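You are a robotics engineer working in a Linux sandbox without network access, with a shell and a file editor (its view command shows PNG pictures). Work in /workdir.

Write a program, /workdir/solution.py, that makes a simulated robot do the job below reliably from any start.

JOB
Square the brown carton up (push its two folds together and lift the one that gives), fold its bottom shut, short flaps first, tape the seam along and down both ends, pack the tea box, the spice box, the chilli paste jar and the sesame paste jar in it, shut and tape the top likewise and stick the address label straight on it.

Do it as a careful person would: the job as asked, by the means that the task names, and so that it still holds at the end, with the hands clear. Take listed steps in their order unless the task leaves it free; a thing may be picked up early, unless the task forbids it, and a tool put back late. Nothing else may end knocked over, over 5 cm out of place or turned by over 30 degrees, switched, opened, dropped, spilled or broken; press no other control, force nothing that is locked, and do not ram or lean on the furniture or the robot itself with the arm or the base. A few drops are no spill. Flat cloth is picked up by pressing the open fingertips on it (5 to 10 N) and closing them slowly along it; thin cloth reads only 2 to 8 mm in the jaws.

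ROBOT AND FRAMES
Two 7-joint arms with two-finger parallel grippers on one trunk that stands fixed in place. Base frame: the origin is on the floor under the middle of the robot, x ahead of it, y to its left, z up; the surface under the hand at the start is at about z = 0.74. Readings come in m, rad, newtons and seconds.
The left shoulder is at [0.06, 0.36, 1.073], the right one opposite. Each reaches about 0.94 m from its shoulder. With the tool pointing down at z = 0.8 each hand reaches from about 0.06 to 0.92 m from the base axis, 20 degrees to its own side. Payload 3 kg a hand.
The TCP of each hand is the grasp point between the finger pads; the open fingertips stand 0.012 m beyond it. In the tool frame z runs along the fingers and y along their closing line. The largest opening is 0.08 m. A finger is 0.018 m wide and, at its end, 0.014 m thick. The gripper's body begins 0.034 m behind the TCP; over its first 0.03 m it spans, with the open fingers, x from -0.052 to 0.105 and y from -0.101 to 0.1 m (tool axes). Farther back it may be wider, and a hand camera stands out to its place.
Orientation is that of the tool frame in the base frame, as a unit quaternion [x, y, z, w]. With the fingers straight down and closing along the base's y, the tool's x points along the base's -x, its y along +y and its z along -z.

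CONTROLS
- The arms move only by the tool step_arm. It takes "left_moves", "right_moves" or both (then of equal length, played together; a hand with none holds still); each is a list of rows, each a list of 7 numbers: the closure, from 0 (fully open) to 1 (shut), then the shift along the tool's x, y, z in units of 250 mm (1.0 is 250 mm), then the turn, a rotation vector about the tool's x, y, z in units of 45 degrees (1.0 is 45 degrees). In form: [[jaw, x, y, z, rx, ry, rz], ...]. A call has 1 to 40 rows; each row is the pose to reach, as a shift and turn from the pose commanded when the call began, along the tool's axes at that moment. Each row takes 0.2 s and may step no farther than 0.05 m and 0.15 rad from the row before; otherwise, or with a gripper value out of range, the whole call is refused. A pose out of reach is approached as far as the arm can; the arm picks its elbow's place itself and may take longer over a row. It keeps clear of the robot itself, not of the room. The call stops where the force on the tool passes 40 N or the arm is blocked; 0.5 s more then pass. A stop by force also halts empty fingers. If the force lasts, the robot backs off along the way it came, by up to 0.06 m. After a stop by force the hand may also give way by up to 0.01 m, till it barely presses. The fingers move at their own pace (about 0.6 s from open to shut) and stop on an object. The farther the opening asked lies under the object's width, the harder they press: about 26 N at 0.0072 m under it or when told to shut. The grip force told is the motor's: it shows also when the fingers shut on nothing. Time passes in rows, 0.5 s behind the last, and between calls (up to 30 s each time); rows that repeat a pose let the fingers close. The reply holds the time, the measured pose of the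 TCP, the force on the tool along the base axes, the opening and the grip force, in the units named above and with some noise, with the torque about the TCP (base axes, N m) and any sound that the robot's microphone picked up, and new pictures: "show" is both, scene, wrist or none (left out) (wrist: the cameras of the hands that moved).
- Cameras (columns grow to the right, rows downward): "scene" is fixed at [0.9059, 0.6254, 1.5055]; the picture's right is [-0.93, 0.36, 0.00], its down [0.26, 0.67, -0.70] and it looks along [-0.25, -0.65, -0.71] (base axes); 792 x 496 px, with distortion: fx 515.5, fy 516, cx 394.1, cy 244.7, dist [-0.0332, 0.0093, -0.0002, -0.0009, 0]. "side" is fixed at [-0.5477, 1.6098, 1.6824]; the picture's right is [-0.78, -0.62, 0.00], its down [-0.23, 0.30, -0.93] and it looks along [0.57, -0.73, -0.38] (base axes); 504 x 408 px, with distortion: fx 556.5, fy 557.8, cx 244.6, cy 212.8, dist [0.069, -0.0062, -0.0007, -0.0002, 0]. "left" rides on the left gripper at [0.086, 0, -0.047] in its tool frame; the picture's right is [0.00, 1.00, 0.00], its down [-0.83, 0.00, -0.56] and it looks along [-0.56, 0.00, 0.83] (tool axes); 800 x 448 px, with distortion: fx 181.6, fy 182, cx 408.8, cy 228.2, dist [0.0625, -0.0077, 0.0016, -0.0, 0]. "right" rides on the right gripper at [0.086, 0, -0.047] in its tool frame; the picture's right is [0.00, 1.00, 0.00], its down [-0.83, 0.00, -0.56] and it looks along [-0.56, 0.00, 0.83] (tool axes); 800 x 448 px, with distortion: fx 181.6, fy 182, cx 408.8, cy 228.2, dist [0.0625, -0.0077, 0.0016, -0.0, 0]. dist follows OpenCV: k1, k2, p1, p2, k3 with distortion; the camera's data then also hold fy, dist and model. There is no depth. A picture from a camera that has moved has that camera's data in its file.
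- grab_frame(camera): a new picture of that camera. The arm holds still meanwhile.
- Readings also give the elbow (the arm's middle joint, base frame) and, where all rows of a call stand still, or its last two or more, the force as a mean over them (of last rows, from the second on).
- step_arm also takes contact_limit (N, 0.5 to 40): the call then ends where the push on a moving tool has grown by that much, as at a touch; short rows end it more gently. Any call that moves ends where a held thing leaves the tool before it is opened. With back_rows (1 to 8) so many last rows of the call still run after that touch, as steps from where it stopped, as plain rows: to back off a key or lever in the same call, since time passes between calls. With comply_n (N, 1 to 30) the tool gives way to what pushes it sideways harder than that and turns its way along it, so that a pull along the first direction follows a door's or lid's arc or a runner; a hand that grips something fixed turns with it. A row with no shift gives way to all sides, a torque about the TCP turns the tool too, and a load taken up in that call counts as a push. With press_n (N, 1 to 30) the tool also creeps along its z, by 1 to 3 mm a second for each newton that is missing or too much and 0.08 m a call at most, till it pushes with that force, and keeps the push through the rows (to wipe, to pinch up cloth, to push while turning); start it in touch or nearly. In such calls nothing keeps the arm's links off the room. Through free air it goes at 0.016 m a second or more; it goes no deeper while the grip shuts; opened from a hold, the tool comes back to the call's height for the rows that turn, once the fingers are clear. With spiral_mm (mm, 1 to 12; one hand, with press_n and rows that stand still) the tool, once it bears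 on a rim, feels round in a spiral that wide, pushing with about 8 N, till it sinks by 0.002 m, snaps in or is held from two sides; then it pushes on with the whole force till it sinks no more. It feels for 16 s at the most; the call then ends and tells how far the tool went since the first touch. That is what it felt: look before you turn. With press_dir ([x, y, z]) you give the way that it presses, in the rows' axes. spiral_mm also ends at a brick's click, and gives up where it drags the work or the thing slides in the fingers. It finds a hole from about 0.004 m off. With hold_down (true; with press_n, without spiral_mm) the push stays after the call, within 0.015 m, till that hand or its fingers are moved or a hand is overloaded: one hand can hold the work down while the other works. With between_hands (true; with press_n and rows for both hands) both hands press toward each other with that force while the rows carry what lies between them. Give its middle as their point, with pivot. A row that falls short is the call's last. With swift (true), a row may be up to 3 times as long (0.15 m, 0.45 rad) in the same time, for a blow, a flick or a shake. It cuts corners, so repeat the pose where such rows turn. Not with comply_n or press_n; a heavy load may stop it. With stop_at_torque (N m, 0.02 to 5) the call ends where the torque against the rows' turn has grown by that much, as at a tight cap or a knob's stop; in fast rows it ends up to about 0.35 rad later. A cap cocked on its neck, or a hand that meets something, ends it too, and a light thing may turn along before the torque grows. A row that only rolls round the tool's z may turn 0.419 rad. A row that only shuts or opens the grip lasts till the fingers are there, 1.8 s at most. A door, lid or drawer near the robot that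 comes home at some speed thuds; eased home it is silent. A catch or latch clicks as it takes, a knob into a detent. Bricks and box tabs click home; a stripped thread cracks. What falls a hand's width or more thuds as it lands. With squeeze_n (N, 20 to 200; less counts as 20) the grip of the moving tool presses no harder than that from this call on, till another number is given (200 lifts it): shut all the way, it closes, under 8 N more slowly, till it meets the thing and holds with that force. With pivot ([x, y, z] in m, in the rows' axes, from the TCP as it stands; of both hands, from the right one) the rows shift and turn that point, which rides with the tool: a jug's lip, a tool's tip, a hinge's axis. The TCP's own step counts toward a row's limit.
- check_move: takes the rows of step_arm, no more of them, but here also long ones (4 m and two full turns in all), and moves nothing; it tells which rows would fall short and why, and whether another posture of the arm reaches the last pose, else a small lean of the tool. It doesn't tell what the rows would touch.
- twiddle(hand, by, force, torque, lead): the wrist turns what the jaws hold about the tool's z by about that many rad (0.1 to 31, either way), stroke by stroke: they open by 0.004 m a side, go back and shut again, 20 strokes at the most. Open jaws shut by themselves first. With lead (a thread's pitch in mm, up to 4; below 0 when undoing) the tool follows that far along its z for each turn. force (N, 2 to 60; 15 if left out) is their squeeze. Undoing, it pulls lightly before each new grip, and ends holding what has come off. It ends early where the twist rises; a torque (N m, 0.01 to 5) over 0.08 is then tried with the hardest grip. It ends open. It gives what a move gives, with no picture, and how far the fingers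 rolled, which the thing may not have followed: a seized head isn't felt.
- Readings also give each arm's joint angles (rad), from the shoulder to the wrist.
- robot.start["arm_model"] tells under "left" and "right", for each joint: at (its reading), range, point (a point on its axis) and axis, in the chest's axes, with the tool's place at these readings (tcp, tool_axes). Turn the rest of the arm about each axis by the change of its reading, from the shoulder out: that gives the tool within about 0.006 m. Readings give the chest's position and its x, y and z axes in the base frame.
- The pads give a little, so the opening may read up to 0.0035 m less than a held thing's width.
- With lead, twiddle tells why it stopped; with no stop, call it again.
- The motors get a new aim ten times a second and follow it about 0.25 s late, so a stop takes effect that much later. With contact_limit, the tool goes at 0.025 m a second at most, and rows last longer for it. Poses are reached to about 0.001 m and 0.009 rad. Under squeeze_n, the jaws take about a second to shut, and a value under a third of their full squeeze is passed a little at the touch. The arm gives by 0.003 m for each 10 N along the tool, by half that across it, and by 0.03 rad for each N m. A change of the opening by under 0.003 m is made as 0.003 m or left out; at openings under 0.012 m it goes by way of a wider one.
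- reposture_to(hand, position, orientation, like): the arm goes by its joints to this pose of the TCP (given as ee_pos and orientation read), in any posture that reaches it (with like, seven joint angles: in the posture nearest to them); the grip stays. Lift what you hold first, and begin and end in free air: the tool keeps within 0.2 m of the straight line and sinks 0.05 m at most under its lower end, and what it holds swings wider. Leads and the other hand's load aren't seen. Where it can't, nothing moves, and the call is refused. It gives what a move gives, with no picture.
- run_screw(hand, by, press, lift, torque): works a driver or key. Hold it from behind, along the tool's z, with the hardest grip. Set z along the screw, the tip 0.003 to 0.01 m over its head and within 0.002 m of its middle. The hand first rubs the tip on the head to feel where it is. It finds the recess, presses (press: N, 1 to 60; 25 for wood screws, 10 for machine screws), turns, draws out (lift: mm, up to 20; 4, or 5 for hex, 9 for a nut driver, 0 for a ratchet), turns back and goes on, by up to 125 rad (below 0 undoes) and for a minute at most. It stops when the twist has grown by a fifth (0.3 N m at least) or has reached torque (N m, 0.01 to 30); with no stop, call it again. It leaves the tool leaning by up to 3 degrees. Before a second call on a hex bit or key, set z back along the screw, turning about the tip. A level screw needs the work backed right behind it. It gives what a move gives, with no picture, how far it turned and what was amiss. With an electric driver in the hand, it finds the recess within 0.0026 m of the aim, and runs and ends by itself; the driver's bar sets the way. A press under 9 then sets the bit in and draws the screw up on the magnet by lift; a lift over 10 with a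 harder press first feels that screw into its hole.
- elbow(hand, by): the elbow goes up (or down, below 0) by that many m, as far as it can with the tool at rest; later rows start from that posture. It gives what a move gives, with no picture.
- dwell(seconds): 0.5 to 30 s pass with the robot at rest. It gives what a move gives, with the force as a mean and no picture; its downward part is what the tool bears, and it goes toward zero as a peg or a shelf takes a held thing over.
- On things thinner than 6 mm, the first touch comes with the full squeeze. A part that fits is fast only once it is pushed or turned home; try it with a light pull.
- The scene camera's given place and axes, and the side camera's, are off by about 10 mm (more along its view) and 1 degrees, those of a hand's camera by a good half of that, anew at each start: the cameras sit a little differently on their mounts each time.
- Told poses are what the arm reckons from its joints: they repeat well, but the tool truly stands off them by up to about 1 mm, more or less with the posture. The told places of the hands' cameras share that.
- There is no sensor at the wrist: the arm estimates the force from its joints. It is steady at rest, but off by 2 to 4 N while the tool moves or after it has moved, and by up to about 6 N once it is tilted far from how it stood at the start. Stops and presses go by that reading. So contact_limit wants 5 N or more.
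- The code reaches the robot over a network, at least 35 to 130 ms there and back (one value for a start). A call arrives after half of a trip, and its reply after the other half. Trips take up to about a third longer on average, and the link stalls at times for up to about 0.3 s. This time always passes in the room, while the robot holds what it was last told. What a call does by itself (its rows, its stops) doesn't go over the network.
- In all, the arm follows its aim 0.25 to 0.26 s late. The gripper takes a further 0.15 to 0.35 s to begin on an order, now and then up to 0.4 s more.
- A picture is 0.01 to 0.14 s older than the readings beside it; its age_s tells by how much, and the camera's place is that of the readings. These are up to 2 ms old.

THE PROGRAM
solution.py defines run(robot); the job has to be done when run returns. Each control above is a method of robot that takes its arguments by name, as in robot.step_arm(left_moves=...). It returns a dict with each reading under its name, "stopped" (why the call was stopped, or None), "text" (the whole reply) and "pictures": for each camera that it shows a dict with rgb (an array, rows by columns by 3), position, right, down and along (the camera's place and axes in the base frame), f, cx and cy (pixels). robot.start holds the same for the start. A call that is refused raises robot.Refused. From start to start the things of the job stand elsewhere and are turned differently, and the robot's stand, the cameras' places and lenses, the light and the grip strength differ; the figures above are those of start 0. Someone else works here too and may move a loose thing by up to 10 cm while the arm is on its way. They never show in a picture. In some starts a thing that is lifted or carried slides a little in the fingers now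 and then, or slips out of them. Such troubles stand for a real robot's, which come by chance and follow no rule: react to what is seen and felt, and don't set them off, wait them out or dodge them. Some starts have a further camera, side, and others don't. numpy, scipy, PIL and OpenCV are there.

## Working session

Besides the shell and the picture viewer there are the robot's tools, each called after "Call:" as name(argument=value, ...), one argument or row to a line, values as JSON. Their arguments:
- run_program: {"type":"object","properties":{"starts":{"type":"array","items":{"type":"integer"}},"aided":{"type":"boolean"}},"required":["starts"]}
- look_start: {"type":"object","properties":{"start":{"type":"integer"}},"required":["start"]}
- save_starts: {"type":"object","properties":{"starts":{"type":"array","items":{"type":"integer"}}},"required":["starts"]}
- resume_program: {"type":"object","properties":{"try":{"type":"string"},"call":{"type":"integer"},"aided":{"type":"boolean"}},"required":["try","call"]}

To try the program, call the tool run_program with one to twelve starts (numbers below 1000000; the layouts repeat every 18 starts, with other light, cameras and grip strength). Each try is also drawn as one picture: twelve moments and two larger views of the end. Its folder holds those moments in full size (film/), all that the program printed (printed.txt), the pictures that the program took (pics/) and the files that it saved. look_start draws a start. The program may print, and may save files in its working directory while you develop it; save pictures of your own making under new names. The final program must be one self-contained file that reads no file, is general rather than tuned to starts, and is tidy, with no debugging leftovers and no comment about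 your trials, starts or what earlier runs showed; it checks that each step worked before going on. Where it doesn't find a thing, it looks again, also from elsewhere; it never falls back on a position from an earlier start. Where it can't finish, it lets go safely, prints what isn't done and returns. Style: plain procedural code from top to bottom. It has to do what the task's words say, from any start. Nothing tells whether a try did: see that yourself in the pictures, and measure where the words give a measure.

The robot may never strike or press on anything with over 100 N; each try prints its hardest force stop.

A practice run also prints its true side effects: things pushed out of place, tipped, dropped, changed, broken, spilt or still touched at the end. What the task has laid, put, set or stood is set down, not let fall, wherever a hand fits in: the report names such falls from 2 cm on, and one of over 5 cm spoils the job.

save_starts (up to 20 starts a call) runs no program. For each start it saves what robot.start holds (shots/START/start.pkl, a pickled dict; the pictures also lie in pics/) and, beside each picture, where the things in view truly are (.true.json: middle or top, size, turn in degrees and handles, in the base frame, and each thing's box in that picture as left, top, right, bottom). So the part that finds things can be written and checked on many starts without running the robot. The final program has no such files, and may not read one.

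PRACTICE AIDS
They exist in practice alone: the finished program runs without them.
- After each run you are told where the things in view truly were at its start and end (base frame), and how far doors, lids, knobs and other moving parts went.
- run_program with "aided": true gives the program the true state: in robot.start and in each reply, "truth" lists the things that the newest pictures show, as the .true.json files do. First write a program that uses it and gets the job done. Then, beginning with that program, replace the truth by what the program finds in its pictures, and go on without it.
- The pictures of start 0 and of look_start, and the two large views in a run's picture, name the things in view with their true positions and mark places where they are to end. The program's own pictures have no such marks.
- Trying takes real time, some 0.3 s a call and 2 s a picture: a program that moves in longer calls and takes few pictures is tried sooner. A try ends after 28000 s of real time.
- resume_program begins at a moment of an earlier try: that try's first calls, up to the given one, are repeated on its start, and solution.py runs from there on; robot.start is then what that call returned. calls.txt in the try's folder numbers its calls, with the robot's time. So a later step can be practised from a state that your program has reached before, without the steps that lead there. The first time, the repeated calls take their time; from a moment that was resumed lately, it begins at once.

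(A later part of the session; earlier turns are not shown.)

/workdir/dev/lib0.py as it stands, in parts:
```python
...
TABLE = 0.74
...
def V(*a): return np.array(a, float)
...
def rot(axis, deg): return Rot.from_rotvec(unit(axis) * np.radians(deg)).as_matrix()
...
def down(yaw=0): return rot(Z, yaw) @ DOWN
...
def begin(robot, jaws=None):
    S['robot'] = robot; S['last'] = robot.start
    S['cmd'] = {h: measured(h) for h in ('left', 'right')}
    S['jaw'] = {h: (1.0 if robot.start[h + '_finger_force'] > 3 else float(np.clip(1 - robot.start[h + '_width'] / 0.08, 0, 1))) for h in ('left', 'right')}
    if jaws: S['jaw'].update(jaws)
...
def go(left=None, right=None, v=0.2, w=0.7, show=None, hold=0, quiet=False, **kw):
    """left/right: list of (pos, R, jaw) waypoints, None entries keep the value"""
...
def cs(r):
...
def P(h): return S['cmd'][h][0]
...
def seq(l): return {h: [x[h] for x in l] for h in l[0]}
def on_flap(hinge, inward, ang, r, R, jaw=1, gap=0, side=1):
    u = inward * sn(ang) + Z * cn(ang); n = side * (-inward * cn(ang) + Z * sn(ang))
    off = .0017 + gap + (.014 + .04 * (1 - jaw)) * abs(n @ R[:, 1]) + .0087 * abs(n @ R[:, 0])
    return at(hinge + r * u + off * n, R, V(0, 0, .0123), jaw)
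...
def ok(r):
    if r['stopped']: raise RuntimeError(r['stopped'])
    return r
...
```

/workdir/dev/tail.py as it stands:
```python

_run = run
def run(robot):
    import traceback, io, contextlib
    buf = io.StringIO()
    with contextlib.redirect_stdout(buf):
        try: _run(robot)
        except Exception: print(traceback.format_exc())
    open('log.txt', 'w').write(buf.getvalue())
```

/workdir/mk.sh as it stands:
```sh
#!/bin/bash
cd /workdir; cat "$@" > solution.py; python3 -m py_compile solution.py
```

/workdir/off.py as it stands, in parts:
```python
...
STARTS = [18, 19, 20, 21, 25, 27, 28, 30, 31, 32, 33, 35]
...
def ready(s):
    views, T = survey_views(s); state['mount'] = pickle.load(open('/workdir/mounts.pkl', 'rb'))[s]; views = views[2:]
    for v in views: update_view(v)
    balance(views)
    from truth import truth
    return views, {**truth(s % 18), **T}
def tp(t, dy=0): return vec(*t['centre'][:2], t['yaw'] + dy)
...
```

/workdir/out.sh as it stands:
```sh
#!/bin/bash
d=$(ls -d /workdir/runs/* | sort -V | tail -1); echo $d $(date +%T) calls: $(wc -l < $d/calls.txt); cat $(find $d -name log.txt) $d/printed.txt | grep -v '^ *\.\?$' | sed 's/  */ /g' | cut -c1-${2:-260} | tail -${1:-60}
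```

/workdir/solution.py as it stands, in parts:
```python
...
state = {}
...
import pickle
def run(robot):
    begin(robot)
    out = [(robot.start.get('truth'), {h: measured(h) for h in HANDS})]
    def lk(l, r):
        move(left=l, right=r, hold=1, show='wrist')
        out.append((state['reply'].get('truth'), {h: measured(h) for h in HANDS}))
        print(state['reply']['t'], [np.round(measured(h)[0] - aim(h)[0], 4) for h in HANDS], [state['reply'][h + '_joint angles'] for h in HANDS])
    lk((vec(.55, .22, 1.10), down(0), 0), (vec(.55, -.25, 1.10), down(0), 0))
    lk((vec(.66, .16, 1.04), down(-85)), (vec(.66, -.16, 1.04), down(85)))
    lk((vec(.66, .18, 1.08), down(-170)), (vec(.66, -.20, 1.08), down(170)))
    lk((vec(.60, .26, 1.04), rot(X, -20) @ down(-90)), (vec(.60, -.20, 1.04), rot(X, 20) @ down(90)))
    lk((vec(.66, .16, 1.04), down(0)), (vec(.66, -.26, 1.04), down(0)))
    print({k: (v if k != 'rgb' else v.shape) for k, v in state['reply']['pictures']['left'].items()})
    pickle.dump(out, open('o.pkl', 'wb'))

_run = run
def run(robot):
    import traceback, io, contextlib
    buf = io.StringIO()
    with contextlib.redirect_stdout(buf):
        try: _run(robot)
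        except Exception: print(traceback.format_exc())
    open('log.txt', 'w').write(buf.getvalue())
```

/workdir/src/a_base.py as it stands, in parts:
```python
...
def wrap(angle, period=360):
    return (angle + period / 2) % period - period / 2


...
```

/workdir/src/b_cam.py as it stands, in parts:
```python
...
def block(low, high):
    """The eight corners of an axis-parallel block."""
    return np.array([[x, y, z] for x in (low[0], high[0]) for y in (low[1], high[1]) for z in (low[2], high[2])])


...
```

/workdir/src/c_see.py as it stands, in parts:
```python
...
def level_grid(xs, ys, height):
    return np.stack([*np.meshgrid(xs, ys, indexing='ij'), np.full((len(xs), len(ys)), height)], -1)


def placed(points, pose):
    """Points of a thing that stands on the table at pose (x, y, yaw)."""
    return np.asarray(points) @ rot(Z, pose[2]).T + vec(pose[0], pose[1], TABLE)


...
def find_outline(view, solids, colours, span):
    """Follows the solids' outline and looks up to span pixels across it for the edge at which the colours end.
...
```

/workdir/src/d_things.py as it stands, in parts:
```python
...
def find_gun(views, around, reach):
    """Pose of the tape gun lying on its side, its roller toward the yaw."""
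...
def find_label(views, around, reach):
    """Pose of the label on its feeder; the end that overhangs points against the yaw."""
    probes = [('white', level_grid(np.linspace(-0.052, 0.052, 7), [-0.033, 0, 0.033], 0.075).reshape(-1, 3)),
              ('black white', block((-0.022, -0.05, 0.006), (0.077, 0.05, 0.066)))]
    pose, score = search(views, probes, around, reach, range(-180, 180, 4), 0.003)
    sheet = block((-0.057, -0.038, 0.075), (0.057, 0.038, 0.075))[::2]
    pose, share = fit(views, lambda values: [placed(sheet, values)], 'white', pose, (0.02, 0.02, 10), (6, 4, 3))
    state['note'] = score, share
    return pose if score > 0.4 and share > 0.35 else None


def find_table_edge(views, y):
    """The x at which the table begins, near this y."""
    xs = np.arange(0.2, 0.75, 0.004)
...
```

View /workdir/pics/a.jpg

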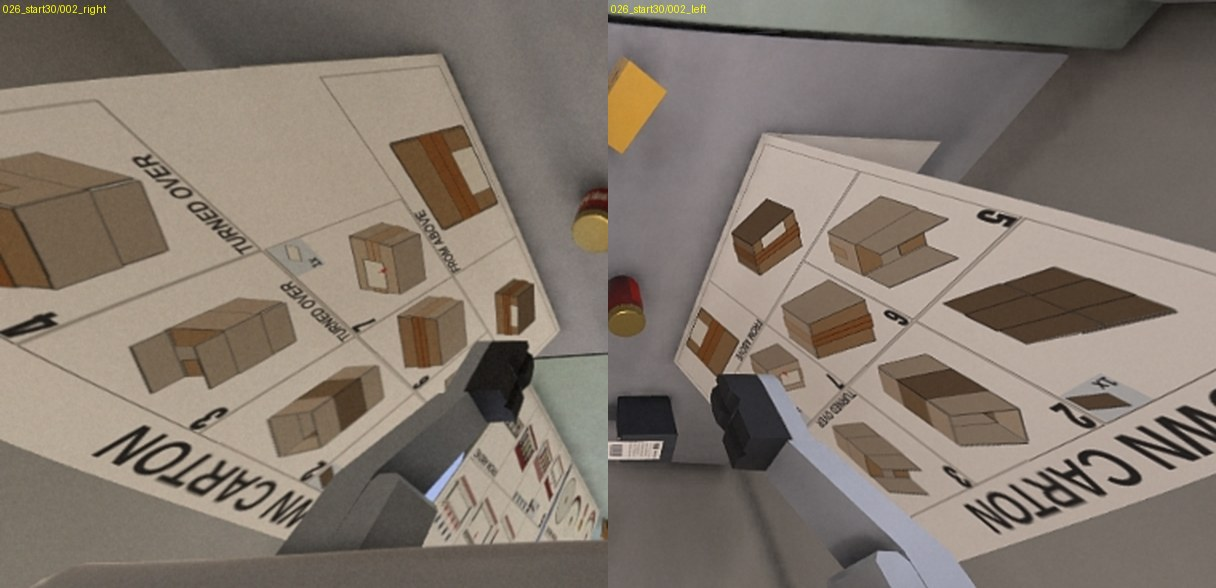

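```bash
cd /workdir; python3 - <<'EOF'
s=open('/workdir/src/d_things.py').read()
s=s.replace("              ('black white',","              ('black', level_grid(np.linspace(-0.02, 0.075, 5), [-0.052, 0.052], 0.06).reshape(-1, 3)),\n              ('black white',")
open('/workdir/src/d_things.py','w').write(s)
EOF
python3 - <<'EOF'
exec(open('/workdir/off.py').read())
for s in STARTS:
    views,T=ready(s)
    q=find_label(views,(.75,-.25),.45); print(s,np.round((q-tp(T['address label'],90))*[1000,1000,1],1),round(state['note'][0],2),end=' ')
    q=find_gun(views,(.65,-.25),.45); print(np.round((q-tp(T['red tape gun']))*[1000,1000,1],1),np.round(state['note'],2))
EOF
for r in 009 010; do d=$(ls -d runs/${r}_*); python3 - <<EOF
s=open('$d/solution.py').read()
i=s.rfind('def run(robot):',0,s.find('_run = run'))
print(s[i:s.find('_run = run')].strip()[:900])
EOF
done;  grep -v '^ *$' runs/010_start8/log.txt | cut -c1-170 | tail -22
```

```text
18 [-0.5  0.3 -0.1] 0.63 [-1.   0.6  0.4] [0.9  0.83]
19 [-1.1  0.5 -0.3] 0.73 [-0.   1.  -0.2] [0.9  0.84]
20 [-1.2 -0.1 -0.2] 0.71 [-0.3  0.3 -0.2] [0.9  0.87]
21 [ 1.2 -1.2  0. ] 0.75 [ 1.  -1.1  0.2] [0.88 0.85]
25 [ 0.3 -0.2  0.3] 0.63 [ 0.  -0.8  0.5] [0.9  0.84]
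27 [ -0.4  -0.3 179.5] 0.63 [-0.8 -0.4  0.6] [0.86 0.85]
28 [-0.1  0.6  0.1] 0.69 [ 0.5  0.  -0.3] [0.89 0.88]
30 [-0.7 -0.1  0.3] 0.73 [ 0.3  0.6 -0.3] [0.88 0.87]
31 [ 0.6 -0.9 -0. ] 0.68 [ 0.2 -1.4  0.4] [0.87 0.83]
32 [-2.3 -0.8 -0.5] 0.69 [-1.9  0.5  0.1] [0.91 0.88]
33 [ 0.7 -0.6  0.1] 0.71 [ 0.2 -0.8  0. ] [0.9  0.89]
35 [ 0.5  0.4 -0. ] 0.65 [-0.3  0.3  0.1] [0.91 0.86]
def run(robot):
    begin(robot)
    shift('left', (0.519, 0.193), 60, (0.5, 0.6), 0, 0.79)
    shift('left', (0.805, 0.118), 0, (0.8, 0.6), 0, 0.79)
    go(right=[(V(.633,-.177,.95), down(7), 0), (V(.633,-.177,.79),)], quiet=True)
    go(right=(V(.633,-.177,.762),), v=.03)
    cs(go(right=[(V(.6,.05,.762), down(0)), (V(.6,.05,.78),), (V(.6,-.15,.95),)], v=.15, show='scene'))
    c = V(*thing('brown carton')['centre'][:2], TABLE); F = rot(Z, 90 + thing('brown carton')['yaw'])
    W = lambda x, y, z: c + F @ V(x, y, z)
    K = V(-.0087, 0, .0123)
    L = lambda y, z, t: at(W(0, y, z), F @ rot(X, -t) @ down(-90), K, 0)
    R = lambda y, z, t=22: at(W(0, y, z), F @ rot(X, t) @ down(90), K, 0)
    go(left=[L(.115,.2,8), L(.115,.05,8)], right=[R(-.265,.2), R(-.265,.05)], quiet=True)
    go(left=L(.115,.003,8), right=R(-.265,.009), v=.05, quiet=True)
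    for d in (.007,):
        cs(go(left=L(
def run(robot):
    begin(robot)
    c = V(0.598, 0.082, TABLE); F = rot(Z, 5)
    W = lambda x, y, z: c + F @ V(x, y, z)
    K = V(-.0087, 0, .0123)
    L = lambda y, z, t: at(W(0, y, z), F @ rot(X, -t) @ down(-90), K, 0)
    R = lambda y, z, t=22: at(W(0, y, z), F @ rot(X, t) @ down(90), K, 0)
    d = .007
    go(left=L(.105-d,.003,8), right=R(-.255+d,.009), v=.02)
    rad = lambda a: .15 - np.interp(a, [0, 12, 40, 90, 120], [.007, .007, .005, .004, .002])
    arc = lambda a: R(-.105 - rad(a) * cn(a), .0035 + rad(a) * sn(a), np.interp(a, [0, 40, 90, 136], [22, 28, 25, 10]))
    lft = lambda a: L(np.interp(a, [0, 12, 40, 83, 90, 105, 120, 136], [.098, .098, .102, .107, .116, .137, .165, .25]), np.interp(a, [0, 30, 80, 90], [.003, .003, .011, .012]), np.interp(a, [0, 30, 80], [8, 8, 30]))
    last = 2
    for a in (30, 62, 82, 94, 110, 122, 138):
        cs(go(left=[lft(b) for b in rangegrep: runs/010_start8/log.txt: No such file or directory
```

```bash
cd /workdir; python3 - <<'EOF'
s=open('/workdir/src/d_things.py').read()
s=s.replace(""",
              ('black white', block((-0.022, -0.05, 0.006), (0.077, 0.05, 0.066)))]""","]").replace("range(-180, 180, 4), 0.003","range(-180, 180, 5), 0.003")
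s=s.replace("""(6, 4, 3))
""","""(6, 4, 3))
    feeder = block((-0.033, -0.06, 0), (0.085, 0.06, 0.074))
    edges = [sum(len(find_outline(view, [placed(feeder, pose + [0, 0, turn])], 'black', 2)[0]) for view in views)
             for turn in (0, 180)]
    pose[2] = wrap(pose[2] + 180 * np.argmax(edges))
    state['edges'] = edges
""")
open('/workdir/src/d_things.py','w').write(s)
EOF
python3 - <<'EOF'
exec(open('/workdir/off.py').read())
for s in STARTS:
    views,T=ready(s)
    q=find_label(views,(.75,-.25),.45); print(s,round(q[2]),state['edges'],end='; ')
EOF
sed -i "/state\['edges'\]/d" src/d_things.py; echo; grep -v '^ *$' runs/010_start8/printed.txt | sed 's/  */ /g; s/[a-z]*[tb]f=-\?[0-9]* //g' | cut -c1-150 | tail -20
```

```text
18 -16 [124, 302]; 19 10 [258, 86]; 20 2 [88, 219]; 21 0 [303, 115]; 25 -12 [366, 130]; 27 -1 [63, 129]; 28 1 [304, 115]; 30 6 [255, 88]; 31 4 [144, 52]; 32 2 [218, 70]; 33 0 [350, 133]; 35 0 [81, 206]; 
[1] t=69.2 l: p=[0.5876 0.1952 0.7536] e=[-0.9587 5.2851 -0.3695] a=0.7 F=[-3.4 14.5 2.6] w=0.08 r: p=[ 0.6231 -0.1841 0.7579] e=[ 2.3807 -6.4178 0.75
[2] t=71.6 l: p=[0.5872 0.1965 0.7538] e=[-1.1346 4.0234 -0.1695] a=0.7 F=[-2.8 10.3 2.2] w=0.08 r: p=[ 0.6218 -0.1653 0.825 ] e=[ 2.6012 -4.9963 2.23
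 C[0.602, 0.081, 0.742] y-88.0 t0 I[0.557, 0.079, 0.818] bw=150 lw=30
[3] t=74.2 l: p=[0.5866 0.2005 0.7549] e=[-1.1815 1.7025 -1.3476] a=0.3 F=[-0.6 5.9 -2.4] w=0.08 r: p=[ 0.6169 -0.1069 0.8827] e=[ 2.6388 -3.0336 3.70
 C[0.601, 0.081, 0.744] y-88.0 t1 I[0.556, 0.078, 0.82] bw=117 lw=63
[4] t=76.2 l: p=[0.5869 0.2033 0.7565] e=[-0.5918 1.1907 -1.0021] a=0.1 F=[-0.3 3. -0.1] w=0.08 r: p=[ 0.6123 -0.0577 0.8998] e=[ 2.234 -1.7846 4.5184
 C[0.6, 0.08, 0.746] y-89.0 t2 I[0.555, 0.077, 0.822] lw=84 bw=96
[5] t=77.8 l: p=[0.5857 0.2171 0.7578] e=[-0.5092 0.3304 -0.5021] a=0.3 F=[-0.7 4.4 -2.3] w=0.08 r: p=[ 0.6094 -0.0269 0.9015] e=[ 2.0128 -1.6033 4.32
 C[0.598, 0.08, 0.746] y-89.0 t2 I[0.553, 0.076, 0.823] bw=84 lw=96 rw=96
[6] t=79.7 l: p=[0.5839 0.2416 0.7574] e=[-0.1535 0.1912 -0.9021] a=0.1 F=[ 1.3 1.1 -2. ] w=0.08 r: p=[0.6054 0.0153 0.8941] e=[ 1.5816 -0.1951 3.2435
 I[0.549, 0.078, 0.819] lw=111 rw=111 bw=69
[7] t=81.3 l: p=[0.5815 0.2704 0.7581] e=[-0.0006 -0.189 -0.2021] a=0.2 F=[ 1.6 0. -1.3] w=0.08 r: p=[0.6017 0.045 0.8804] e=[0.3806 0.9406 1.6721] a=
 C[0.59, 0.08, 0.742] y-88.0 t0 I[0.545, 0.078, 0.819] lw=123 rw=123 bw=57
[8] t=83.7 l: p=[0.5744 0.345 0.7581] e=[-0.6184 0.319 -0.2021] a=0.3 F=[ 2.2 -1.5 0.3] w=0.08 r: p=[0.6002 0.0754 0.8613] e=[ 1.7016 -0.9035 8.1663] 
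 C[0.589, 0.085, 0.742] y-88.0 t0 I[0.544, 0.084, 0.818] rw=135 lw=135 bw=45
[9] t=88.9 l: p=[0.5745 0.3449 0.7581] e=[-0.5184 0.219 -0.2021] a=0.2 F=[ 1.8 -0.5 0.1] w=0.08 r: p=[ 0.6195 -0.1677 1.04 ] e=[-0.2889 -0.6513 0. ] a
 C[0.588, 0.101, 0.742] y-87.0 t0 I[0.543, 0.098, 0.818] bw=100 lw=80 rw=80
[10] t=90.9 l: p=[0.5743 0.3448 1.0077] e=[-0.7184 0.119 -0.6021] a=0.3 F=[ 1.5 -0.5 -1. ] w=0.08 
 C[0.588, 0.101, 0.742] y-87.0 t0 I[0.543, 0.098, 0.818] bw=100 lw=80 rw=80
```

View /workdir/runs/010_start8/film.png

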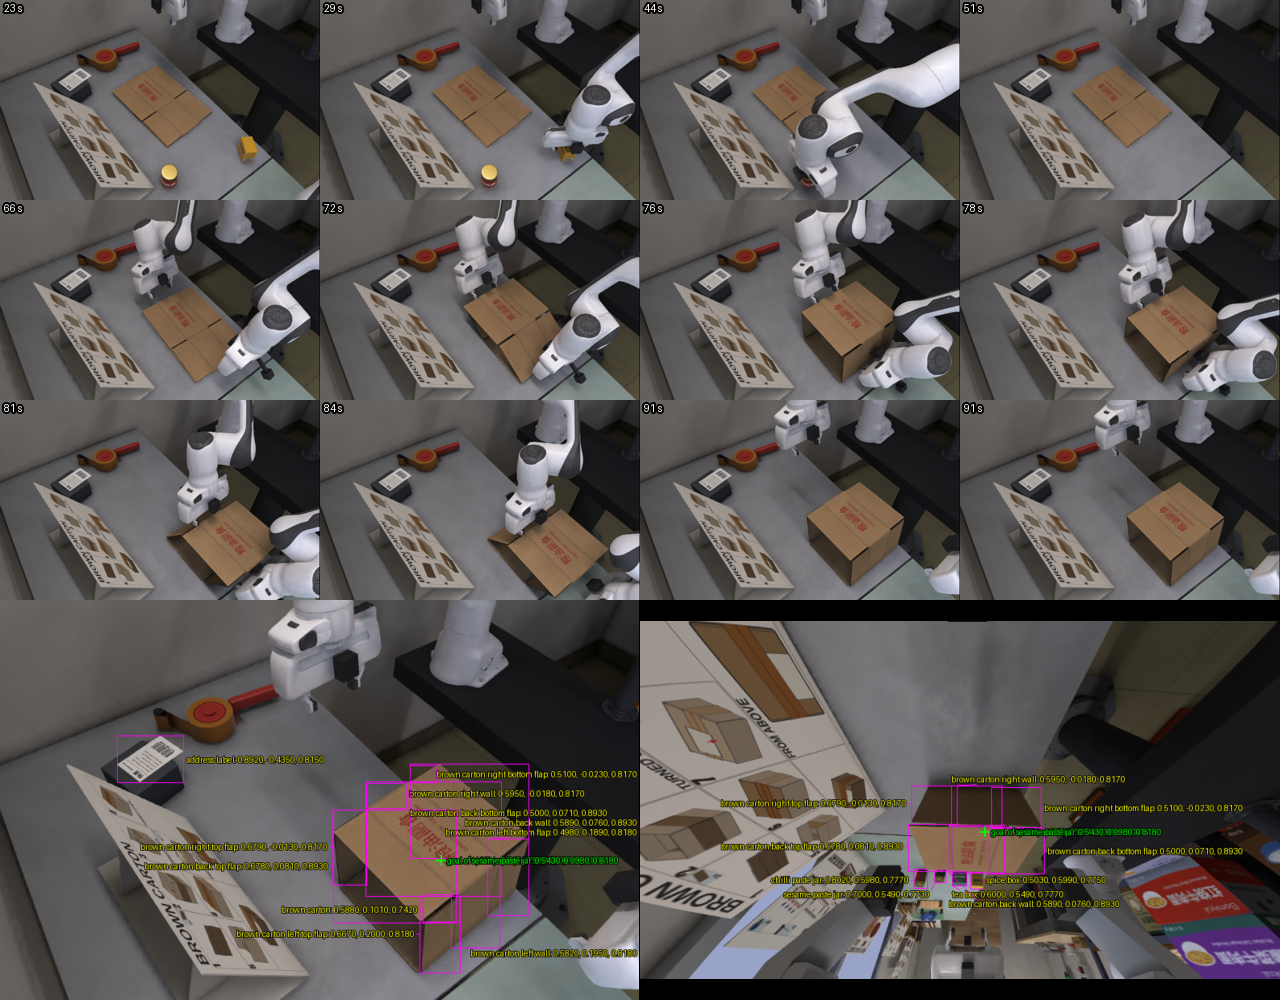

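```bash
cd /workdir; tail -2 runs/024_start8/calls.txt | cut -c1-150; tail -2 runs/024_start8/log.txt | cut -c1-200; cat > dev/e5.py <<'EOF'
def run(robot):
    begin(robot, {'left': 1, 'right': 1})
    c = V(.604, .079, TABLE + .126)
    def lg(a, r=.065, gap=0):
        return {h: on_flap(c + V(0, s * .0765, .051), -s * Y, a, r, rot(X, -s * 55) @ down(-90 * s), gap=gap, jaw=.3) for h, s in (('left', 1), ('right', -1))}
    go(left=(P('left') + V(0, .1, .05),), right=(P('right') + V(0, -.1, .05),), quiet=True)
    ok(go(**seq([lg(-60, .13), lg(-100, .11), lg(-100)]), quiet=True))
    last = -100
    for A in (-40, -10, 10):
        cs(ok(go(**seq([lg(a) for a in np.linspace(last, A, 10)]), v=.08, show='scene', hold=2)))
        cs(ok(go(**seq([lg(a, gap=.003) for a in np.linspace(A, -90, 10)]), v=.1, show='scene', hold=2, quiet=True))); last = -90
EOF
./mk.sh dev/lib0.py dev/e5.py dev/tail.py; wc -l runs/024_start8/calls.txt
```

```text
85 218.0 s step_arm
86 222.1 s step_arm
      C[0.603, 0.002, 0.866] y0.0 t90 I[0.603, 0.079, 0.911] fbf=-164 bbf=-164 rbf=66 lbf=68 ltf=0 btf=1 ftf=2 lw=84 rw=84 bw=96
      C[0.603, 0.003, 0.866] y1.0 t90 I[0.602, 0.08, 0.911] fbf=-87 bbf=-88 rbf=66 lbf=68 ltf=0 ftf=1 btf=1 lw=83 rw=83 bw=97
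86 runs/024_start8/calls.txt
```

Call:
resume_program(
  try="024_start8",
  call=86,
  aided=true,
)

```text
start 8: the program ran to its end; ended at 244 s after 8 calls; force stops 0; side effects: none; picture: runs/027_start8/film.png
truly, at the start (base frame, m): brown carton middle [0.624, -0.103, 0.742], turned -83.0 degrees; tea box middle [0.631, 0.087, 0.777], turned 116.0 degrees; brown carton inside top [0.579, -0.108, 0.818], turned -83.0 degrees; spice box middle [0.519, 0.193, 0.775], turned 60.0 degrees; chilli paste jar middle [0.805, 0.118, 0.777], turned 128.0 degrees; sesame paste jar middle [0.616, 0.181, 0.773], turned 35.0 degrees; address label middle [0.892, -0.435, 0.815], turned -74.0 degrees; brown carton back bottom flap middle [0.553, -0.262, 0.751], turned to 0.0 degrees (shut 90.0, open 0.0); brown carton back wall middle [0.641, -0.252, 0.751], turned to 178.0 degrees (shut 90.0, open 0.0); brown carton front bottom flap middle [0.535, -0.113, 0.742], turned to 0.0 degrees (shut 90.0, open 0.0); brown carton back top flap middle [0.729, -0.241, 0.751], turned to 0.0 degrees (shut 90.0, open 0.0); brown carton left bottom flap middle [0.536, -0.083, 0.748], turned to 0.0 degrees (shut 90.0, open 0.0); brown carton left wall middle [0.62, -0.073, 0.748], turned to 2.0 degrees (shut 90.0, open 0.0); red tape gun middle [0.678, -0.526, 0.769], turned -5.0 degrees; brown carton front top flap middle [0.712, -0.093, 0.742], turned to 0.0 degrees (shut 90.0, open 0.0); brown carton left top flap middle [0.705, -0.063, 0.748], turned to 0.0 degrees (shut 90.0, open 0.0)
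truly, at the end (base frame, m): brown carton middle [0.544, 0.009, 0.866], turned -8.0 degrees; tea box middle [0.602, 0.552, 0.777], turned 179.0 degrees; brown carton inside top [0.555, 0.085, 0.911], turned -8.0 degrees; chilli paste jar middle [0.802, 0.598, 0.777], turned 133.0 degrees; sesame paste jar middle [0.7, 0.549, 0.773], turned 35.0 degrees; address label middle [0.892, -0.435, 0.815], turned -74.0 degrees; brown carton back bottom flap middle [0.621, 0.18, 0.932], turned to -67.7 degrees (shut 90.0, open 0.0); brown carton front bottom flap middle [0.539, -0.026, 0.931], turned to -68.2 degrees (shut 90.0, open 0.0); brown carton back wall middle [0.616, 0.145, 0.866], turned to 110.2 degrees (shut 90.0, open 0.0); brown carton back top flap middle [0.616, 0.145, 0.778], turned to 0.7 degrees (shut 90.0, open 0.0); brown carton right bottom flap middle [0.659, 0.076, 0.937], turned to 51.7 degrees (shut 90.0, open 0.0); brown carton right wall middle [0.686, 0.061, 0.866], turned to 69.8 degrees (shut 90.0, open 0.0); brown carton front top flap middle [0.544, 0.01, 0.778], turned to 1.0 degrees (shut 90.0, open 0.0); brown carton left bottom flap middle [0.501, 0.078, 0.936], turned to 53.6 degrees (shut 90.0, open 0.0); brown carton left wall middle [0.474, 0.093, 0.866], turned to 69.8 degrees (shut 90.0, open 0.0); brown carton right top flap middle [0.685, 0.061, 0.782], turned to 0.6 degrees (shut 90.0, open 0.0)
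truly, parts that move: brown carton back bottom flap turns from 90 (shut) to 0 (open) degrees: 0 at the start, -164.4 to 0 on the way, -67.7 at the end; brown carton back wall turns from 90 (shut) to 0 (open) degrees: 178 at the start, 92.5 to 178 on the way, 110.2 at the end; brown carton front bottom flap turns from 90 (shut) to 0 (open) degrees: 0 at the start, -163.6 to 0 on the way, -68.2 at the end; brown carton back top flap turns from 90 (shut) to 0 (open) degrees: 0 at the start, 0 to 0.7 on the way, 0.7 at the end; brown carton left bottom flap turns from 90 (shut) to 0 (open) degrees: 0 at the start, 0 to 68.6 on the way, 53.6 at the end; brown carton left wall turns from 90 (shut) to 0 (open) degrees: 2 at the start, 2 to 87.5 on the way, 69.8 at the end; brown carton front top flap turns from 90 (shut) to 0 (open) degrees: 0 at the start, 0 to 1.5 on the way, 1 at the end; brown carton left top flap turns from 90 (shut) to 0 (open) degrees: 0 at the start, 0 to 0 on the way, 0 at the end
```

```bash
cd /workdir; ./out.sh 12 130
```

```text
/workdir/runs/027_start8 07:01:38 calls: 94
[3] l: [604 215 968] e[0 0 0] a0 F[ 1 1 -2] w56 r: [604 -57 967] e[0 0 0] a0 F[-2 -1 -5] w56 
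 C[0.599, 0.002, 0.887] y0.0 t90 I[0.599, 0.078, 0.931] fbf=-54 bbf=-54 rbf=66 lbf=68 ltf=0 ftf=1 btf=1 lw=82 rw=82 bw=98
 C[0.604, 0.003, 0.866] y0.0 t90 I[0.605, 0.08, 0.911] fbf=-68 bbf=-69 rbf=66 lbf=68 ltf=0 ftf=1 btf=1 lw=82 rw=82 bw=98
[5] l: [604 185 987] e[0 0 0] a0 F[ 2 2 -2] w56 r: [604 -26 987] e[0 0 0] a0 F[-1 -1 -1] w56 
 C[0.59, -0.008, 0.933] y0.0 t94 I[0.59, 0.072, 0.971] fbf=-50 bbf=-50 rbf=66 lbf=68 ltf=0 ftf=1 btf=1 bw=106 lw=74 rw=74
 C[0.589, 0.005, 0.866] y0.0 t90 I[0.589, 0.082, 0.911] fbf=-68 bbf=-69 rbf=66 lbf=68 ltf=0 ftf=1 btf=1 bw=106 lw=74 rw=74
[7] l: [604 160 989] e[0 1 0] a0 F[ 2 3 -2] w56 r: [604 -2 990] e[0 0 1] a0 F[-3 -3 -4] w56 
 C[0.525, 0.006, 0.94] y0.0 t100 I[0.525, 0.089, 0.971] bbf=-40 fbf=-54 rbf=39 lbf=40 ftf=1 btf=1 rtf=1 bw=136 rw=44 lw=44
 C[0.544, 0.009, 0.866] y-8.0 t90 I[0.555, 0.085, 0.911] bbf=-68 fbf=-68 rbf=52 lbf=54 btf=1 ftf=1 rtf=1 bw=110 rw=70 lw=70
```

```bash
cd /workdir; for r in 015 018 020; do echo $r; grep -ho "lw=[0-9]*" runs/${r}_start8/{log,printed}.txt 2>/dev/null | tr '\n' ' '; done; echo; grep -v "^ *C" runs/020_start8/log.txt | sed 's/  */ /g' | cut -c1-130 | head -26
```

```text
015
lw=88 lw=88 lw=89 lw=89 lw=87 lw=87 lw=87 lw=90 lw=90 018
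lw=87 lw=87 lw=87 lw=87 lw=87 lw=88 020
lw=88 lw=88 lw=88 lw=88 lw=88 lw=88 lw=88 lw=88 lw=88 lw=88 lw=88 lw=88 lw=88 
roller [-0.1923 -0.0331 -0.0045]
[1] r: [ 777 68 1072] e[2 0 0] a0 F[ 2 0 -5] w22 
 !! ['heard: rip, rip']
 in hand [-51. 17. -5.] [42. -0. -5.] FL [0.7, -0.7, 12.6] [0.29, -0.8, -0.3]
[2] r: [ 774 68 1113] e[2 1 1] a1 F[ 0 0 -5] w22 
 in hand [-51. 18. -5.] [42. 0. -6.] FL [0.9, -1.2, 12.5] [0.31, -0.28, -0.31]
[3] r: [ 730 64 1126] e[2 1 2] a1 F[-2 0 -7] w22 
 in hand [-51. 18. -5.] [42. 0. -6.] FL [0.5, -0.8, 12.5] [0.47, 0.08, -0.25]
[4] l: [573 52 934] e[0 0 0] a0 F[ 1 -1 12] w59 r: [ 706 63 1125] e[2 1 3] a1 F[-1 0 -3] w22 
 !! ['heard: rip']
 in hand [-51. 18. -6.] [42. -0. -6.] FL [1.3, -1.4, 11.8] [0.24, 0.16, -0.03]
[5] l: [573 52 934] e[0 0 0] a0 F[ 1 -2 12] w59 r: [ 700 62 1116] e[2 0 2] a1 F[ 0 -1 -6] w22 
 !! ['heard: rip']
 in hand [-52. 18. -5.] [42. 0. -5.] FL [1.0, -1.6, 11.9] [0.4, 0.12, 0.15]
[6] l: [625 168 984] e[ 1 1 -4] a0 F[1 1 0] w80 
 in hand [-51. 18. -5.] [43. -0. -6.] FL [1.3, 1.4, -0.5] [0.31, 0.07, -0.17]
[7] l: [625 117 934] e[0 0 4] a1 F[-3 -2 22] w80 
 in hand [-51. 17. -5.] [43. 0. -5.] FL [-3.2, -1.6, 22.5] [0.24, -0.08, -0.07]
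[8] l: [625 117 934] e[0 0 4] a1 F[-3 -1 22] w80 r: [ 489 46 1126] e[ 1 -1 6] a1 F[-3 1 -8] w22 
 !! ['heard: rip, rip, rip']
 in hand [-52. 17. -5.] [42. -1. -5.] FL [-2.9, -1.2, 22.5] [0.33, -0.01, -0.39]
[9] l: [625 118 934] e[0 1 4] a0 F[-3 -1 22] w80 r: [ 343 34 1025] e[ 0 -3 8] a1 F[-2 2 -7] w22 
 in hand [-51. 17. -5.] [42. -1. -6.] FL [-3.1, -1.3, 22.4] [0.4, 0.24, -0.2]
[10] l: [626 118 934] e[1 1 4] a0 F[ 0 -1 22] w80 r: [341 35 980] e[-2 -2 9] a1 F[-6 2 -8] w22 
 !! ['heard: rip']
 in hand [-51. 17. -5.] [42. 0. -6.] FL [-0.3, -1.3, 21.9] [0.36, 0.33, -0.2]
```

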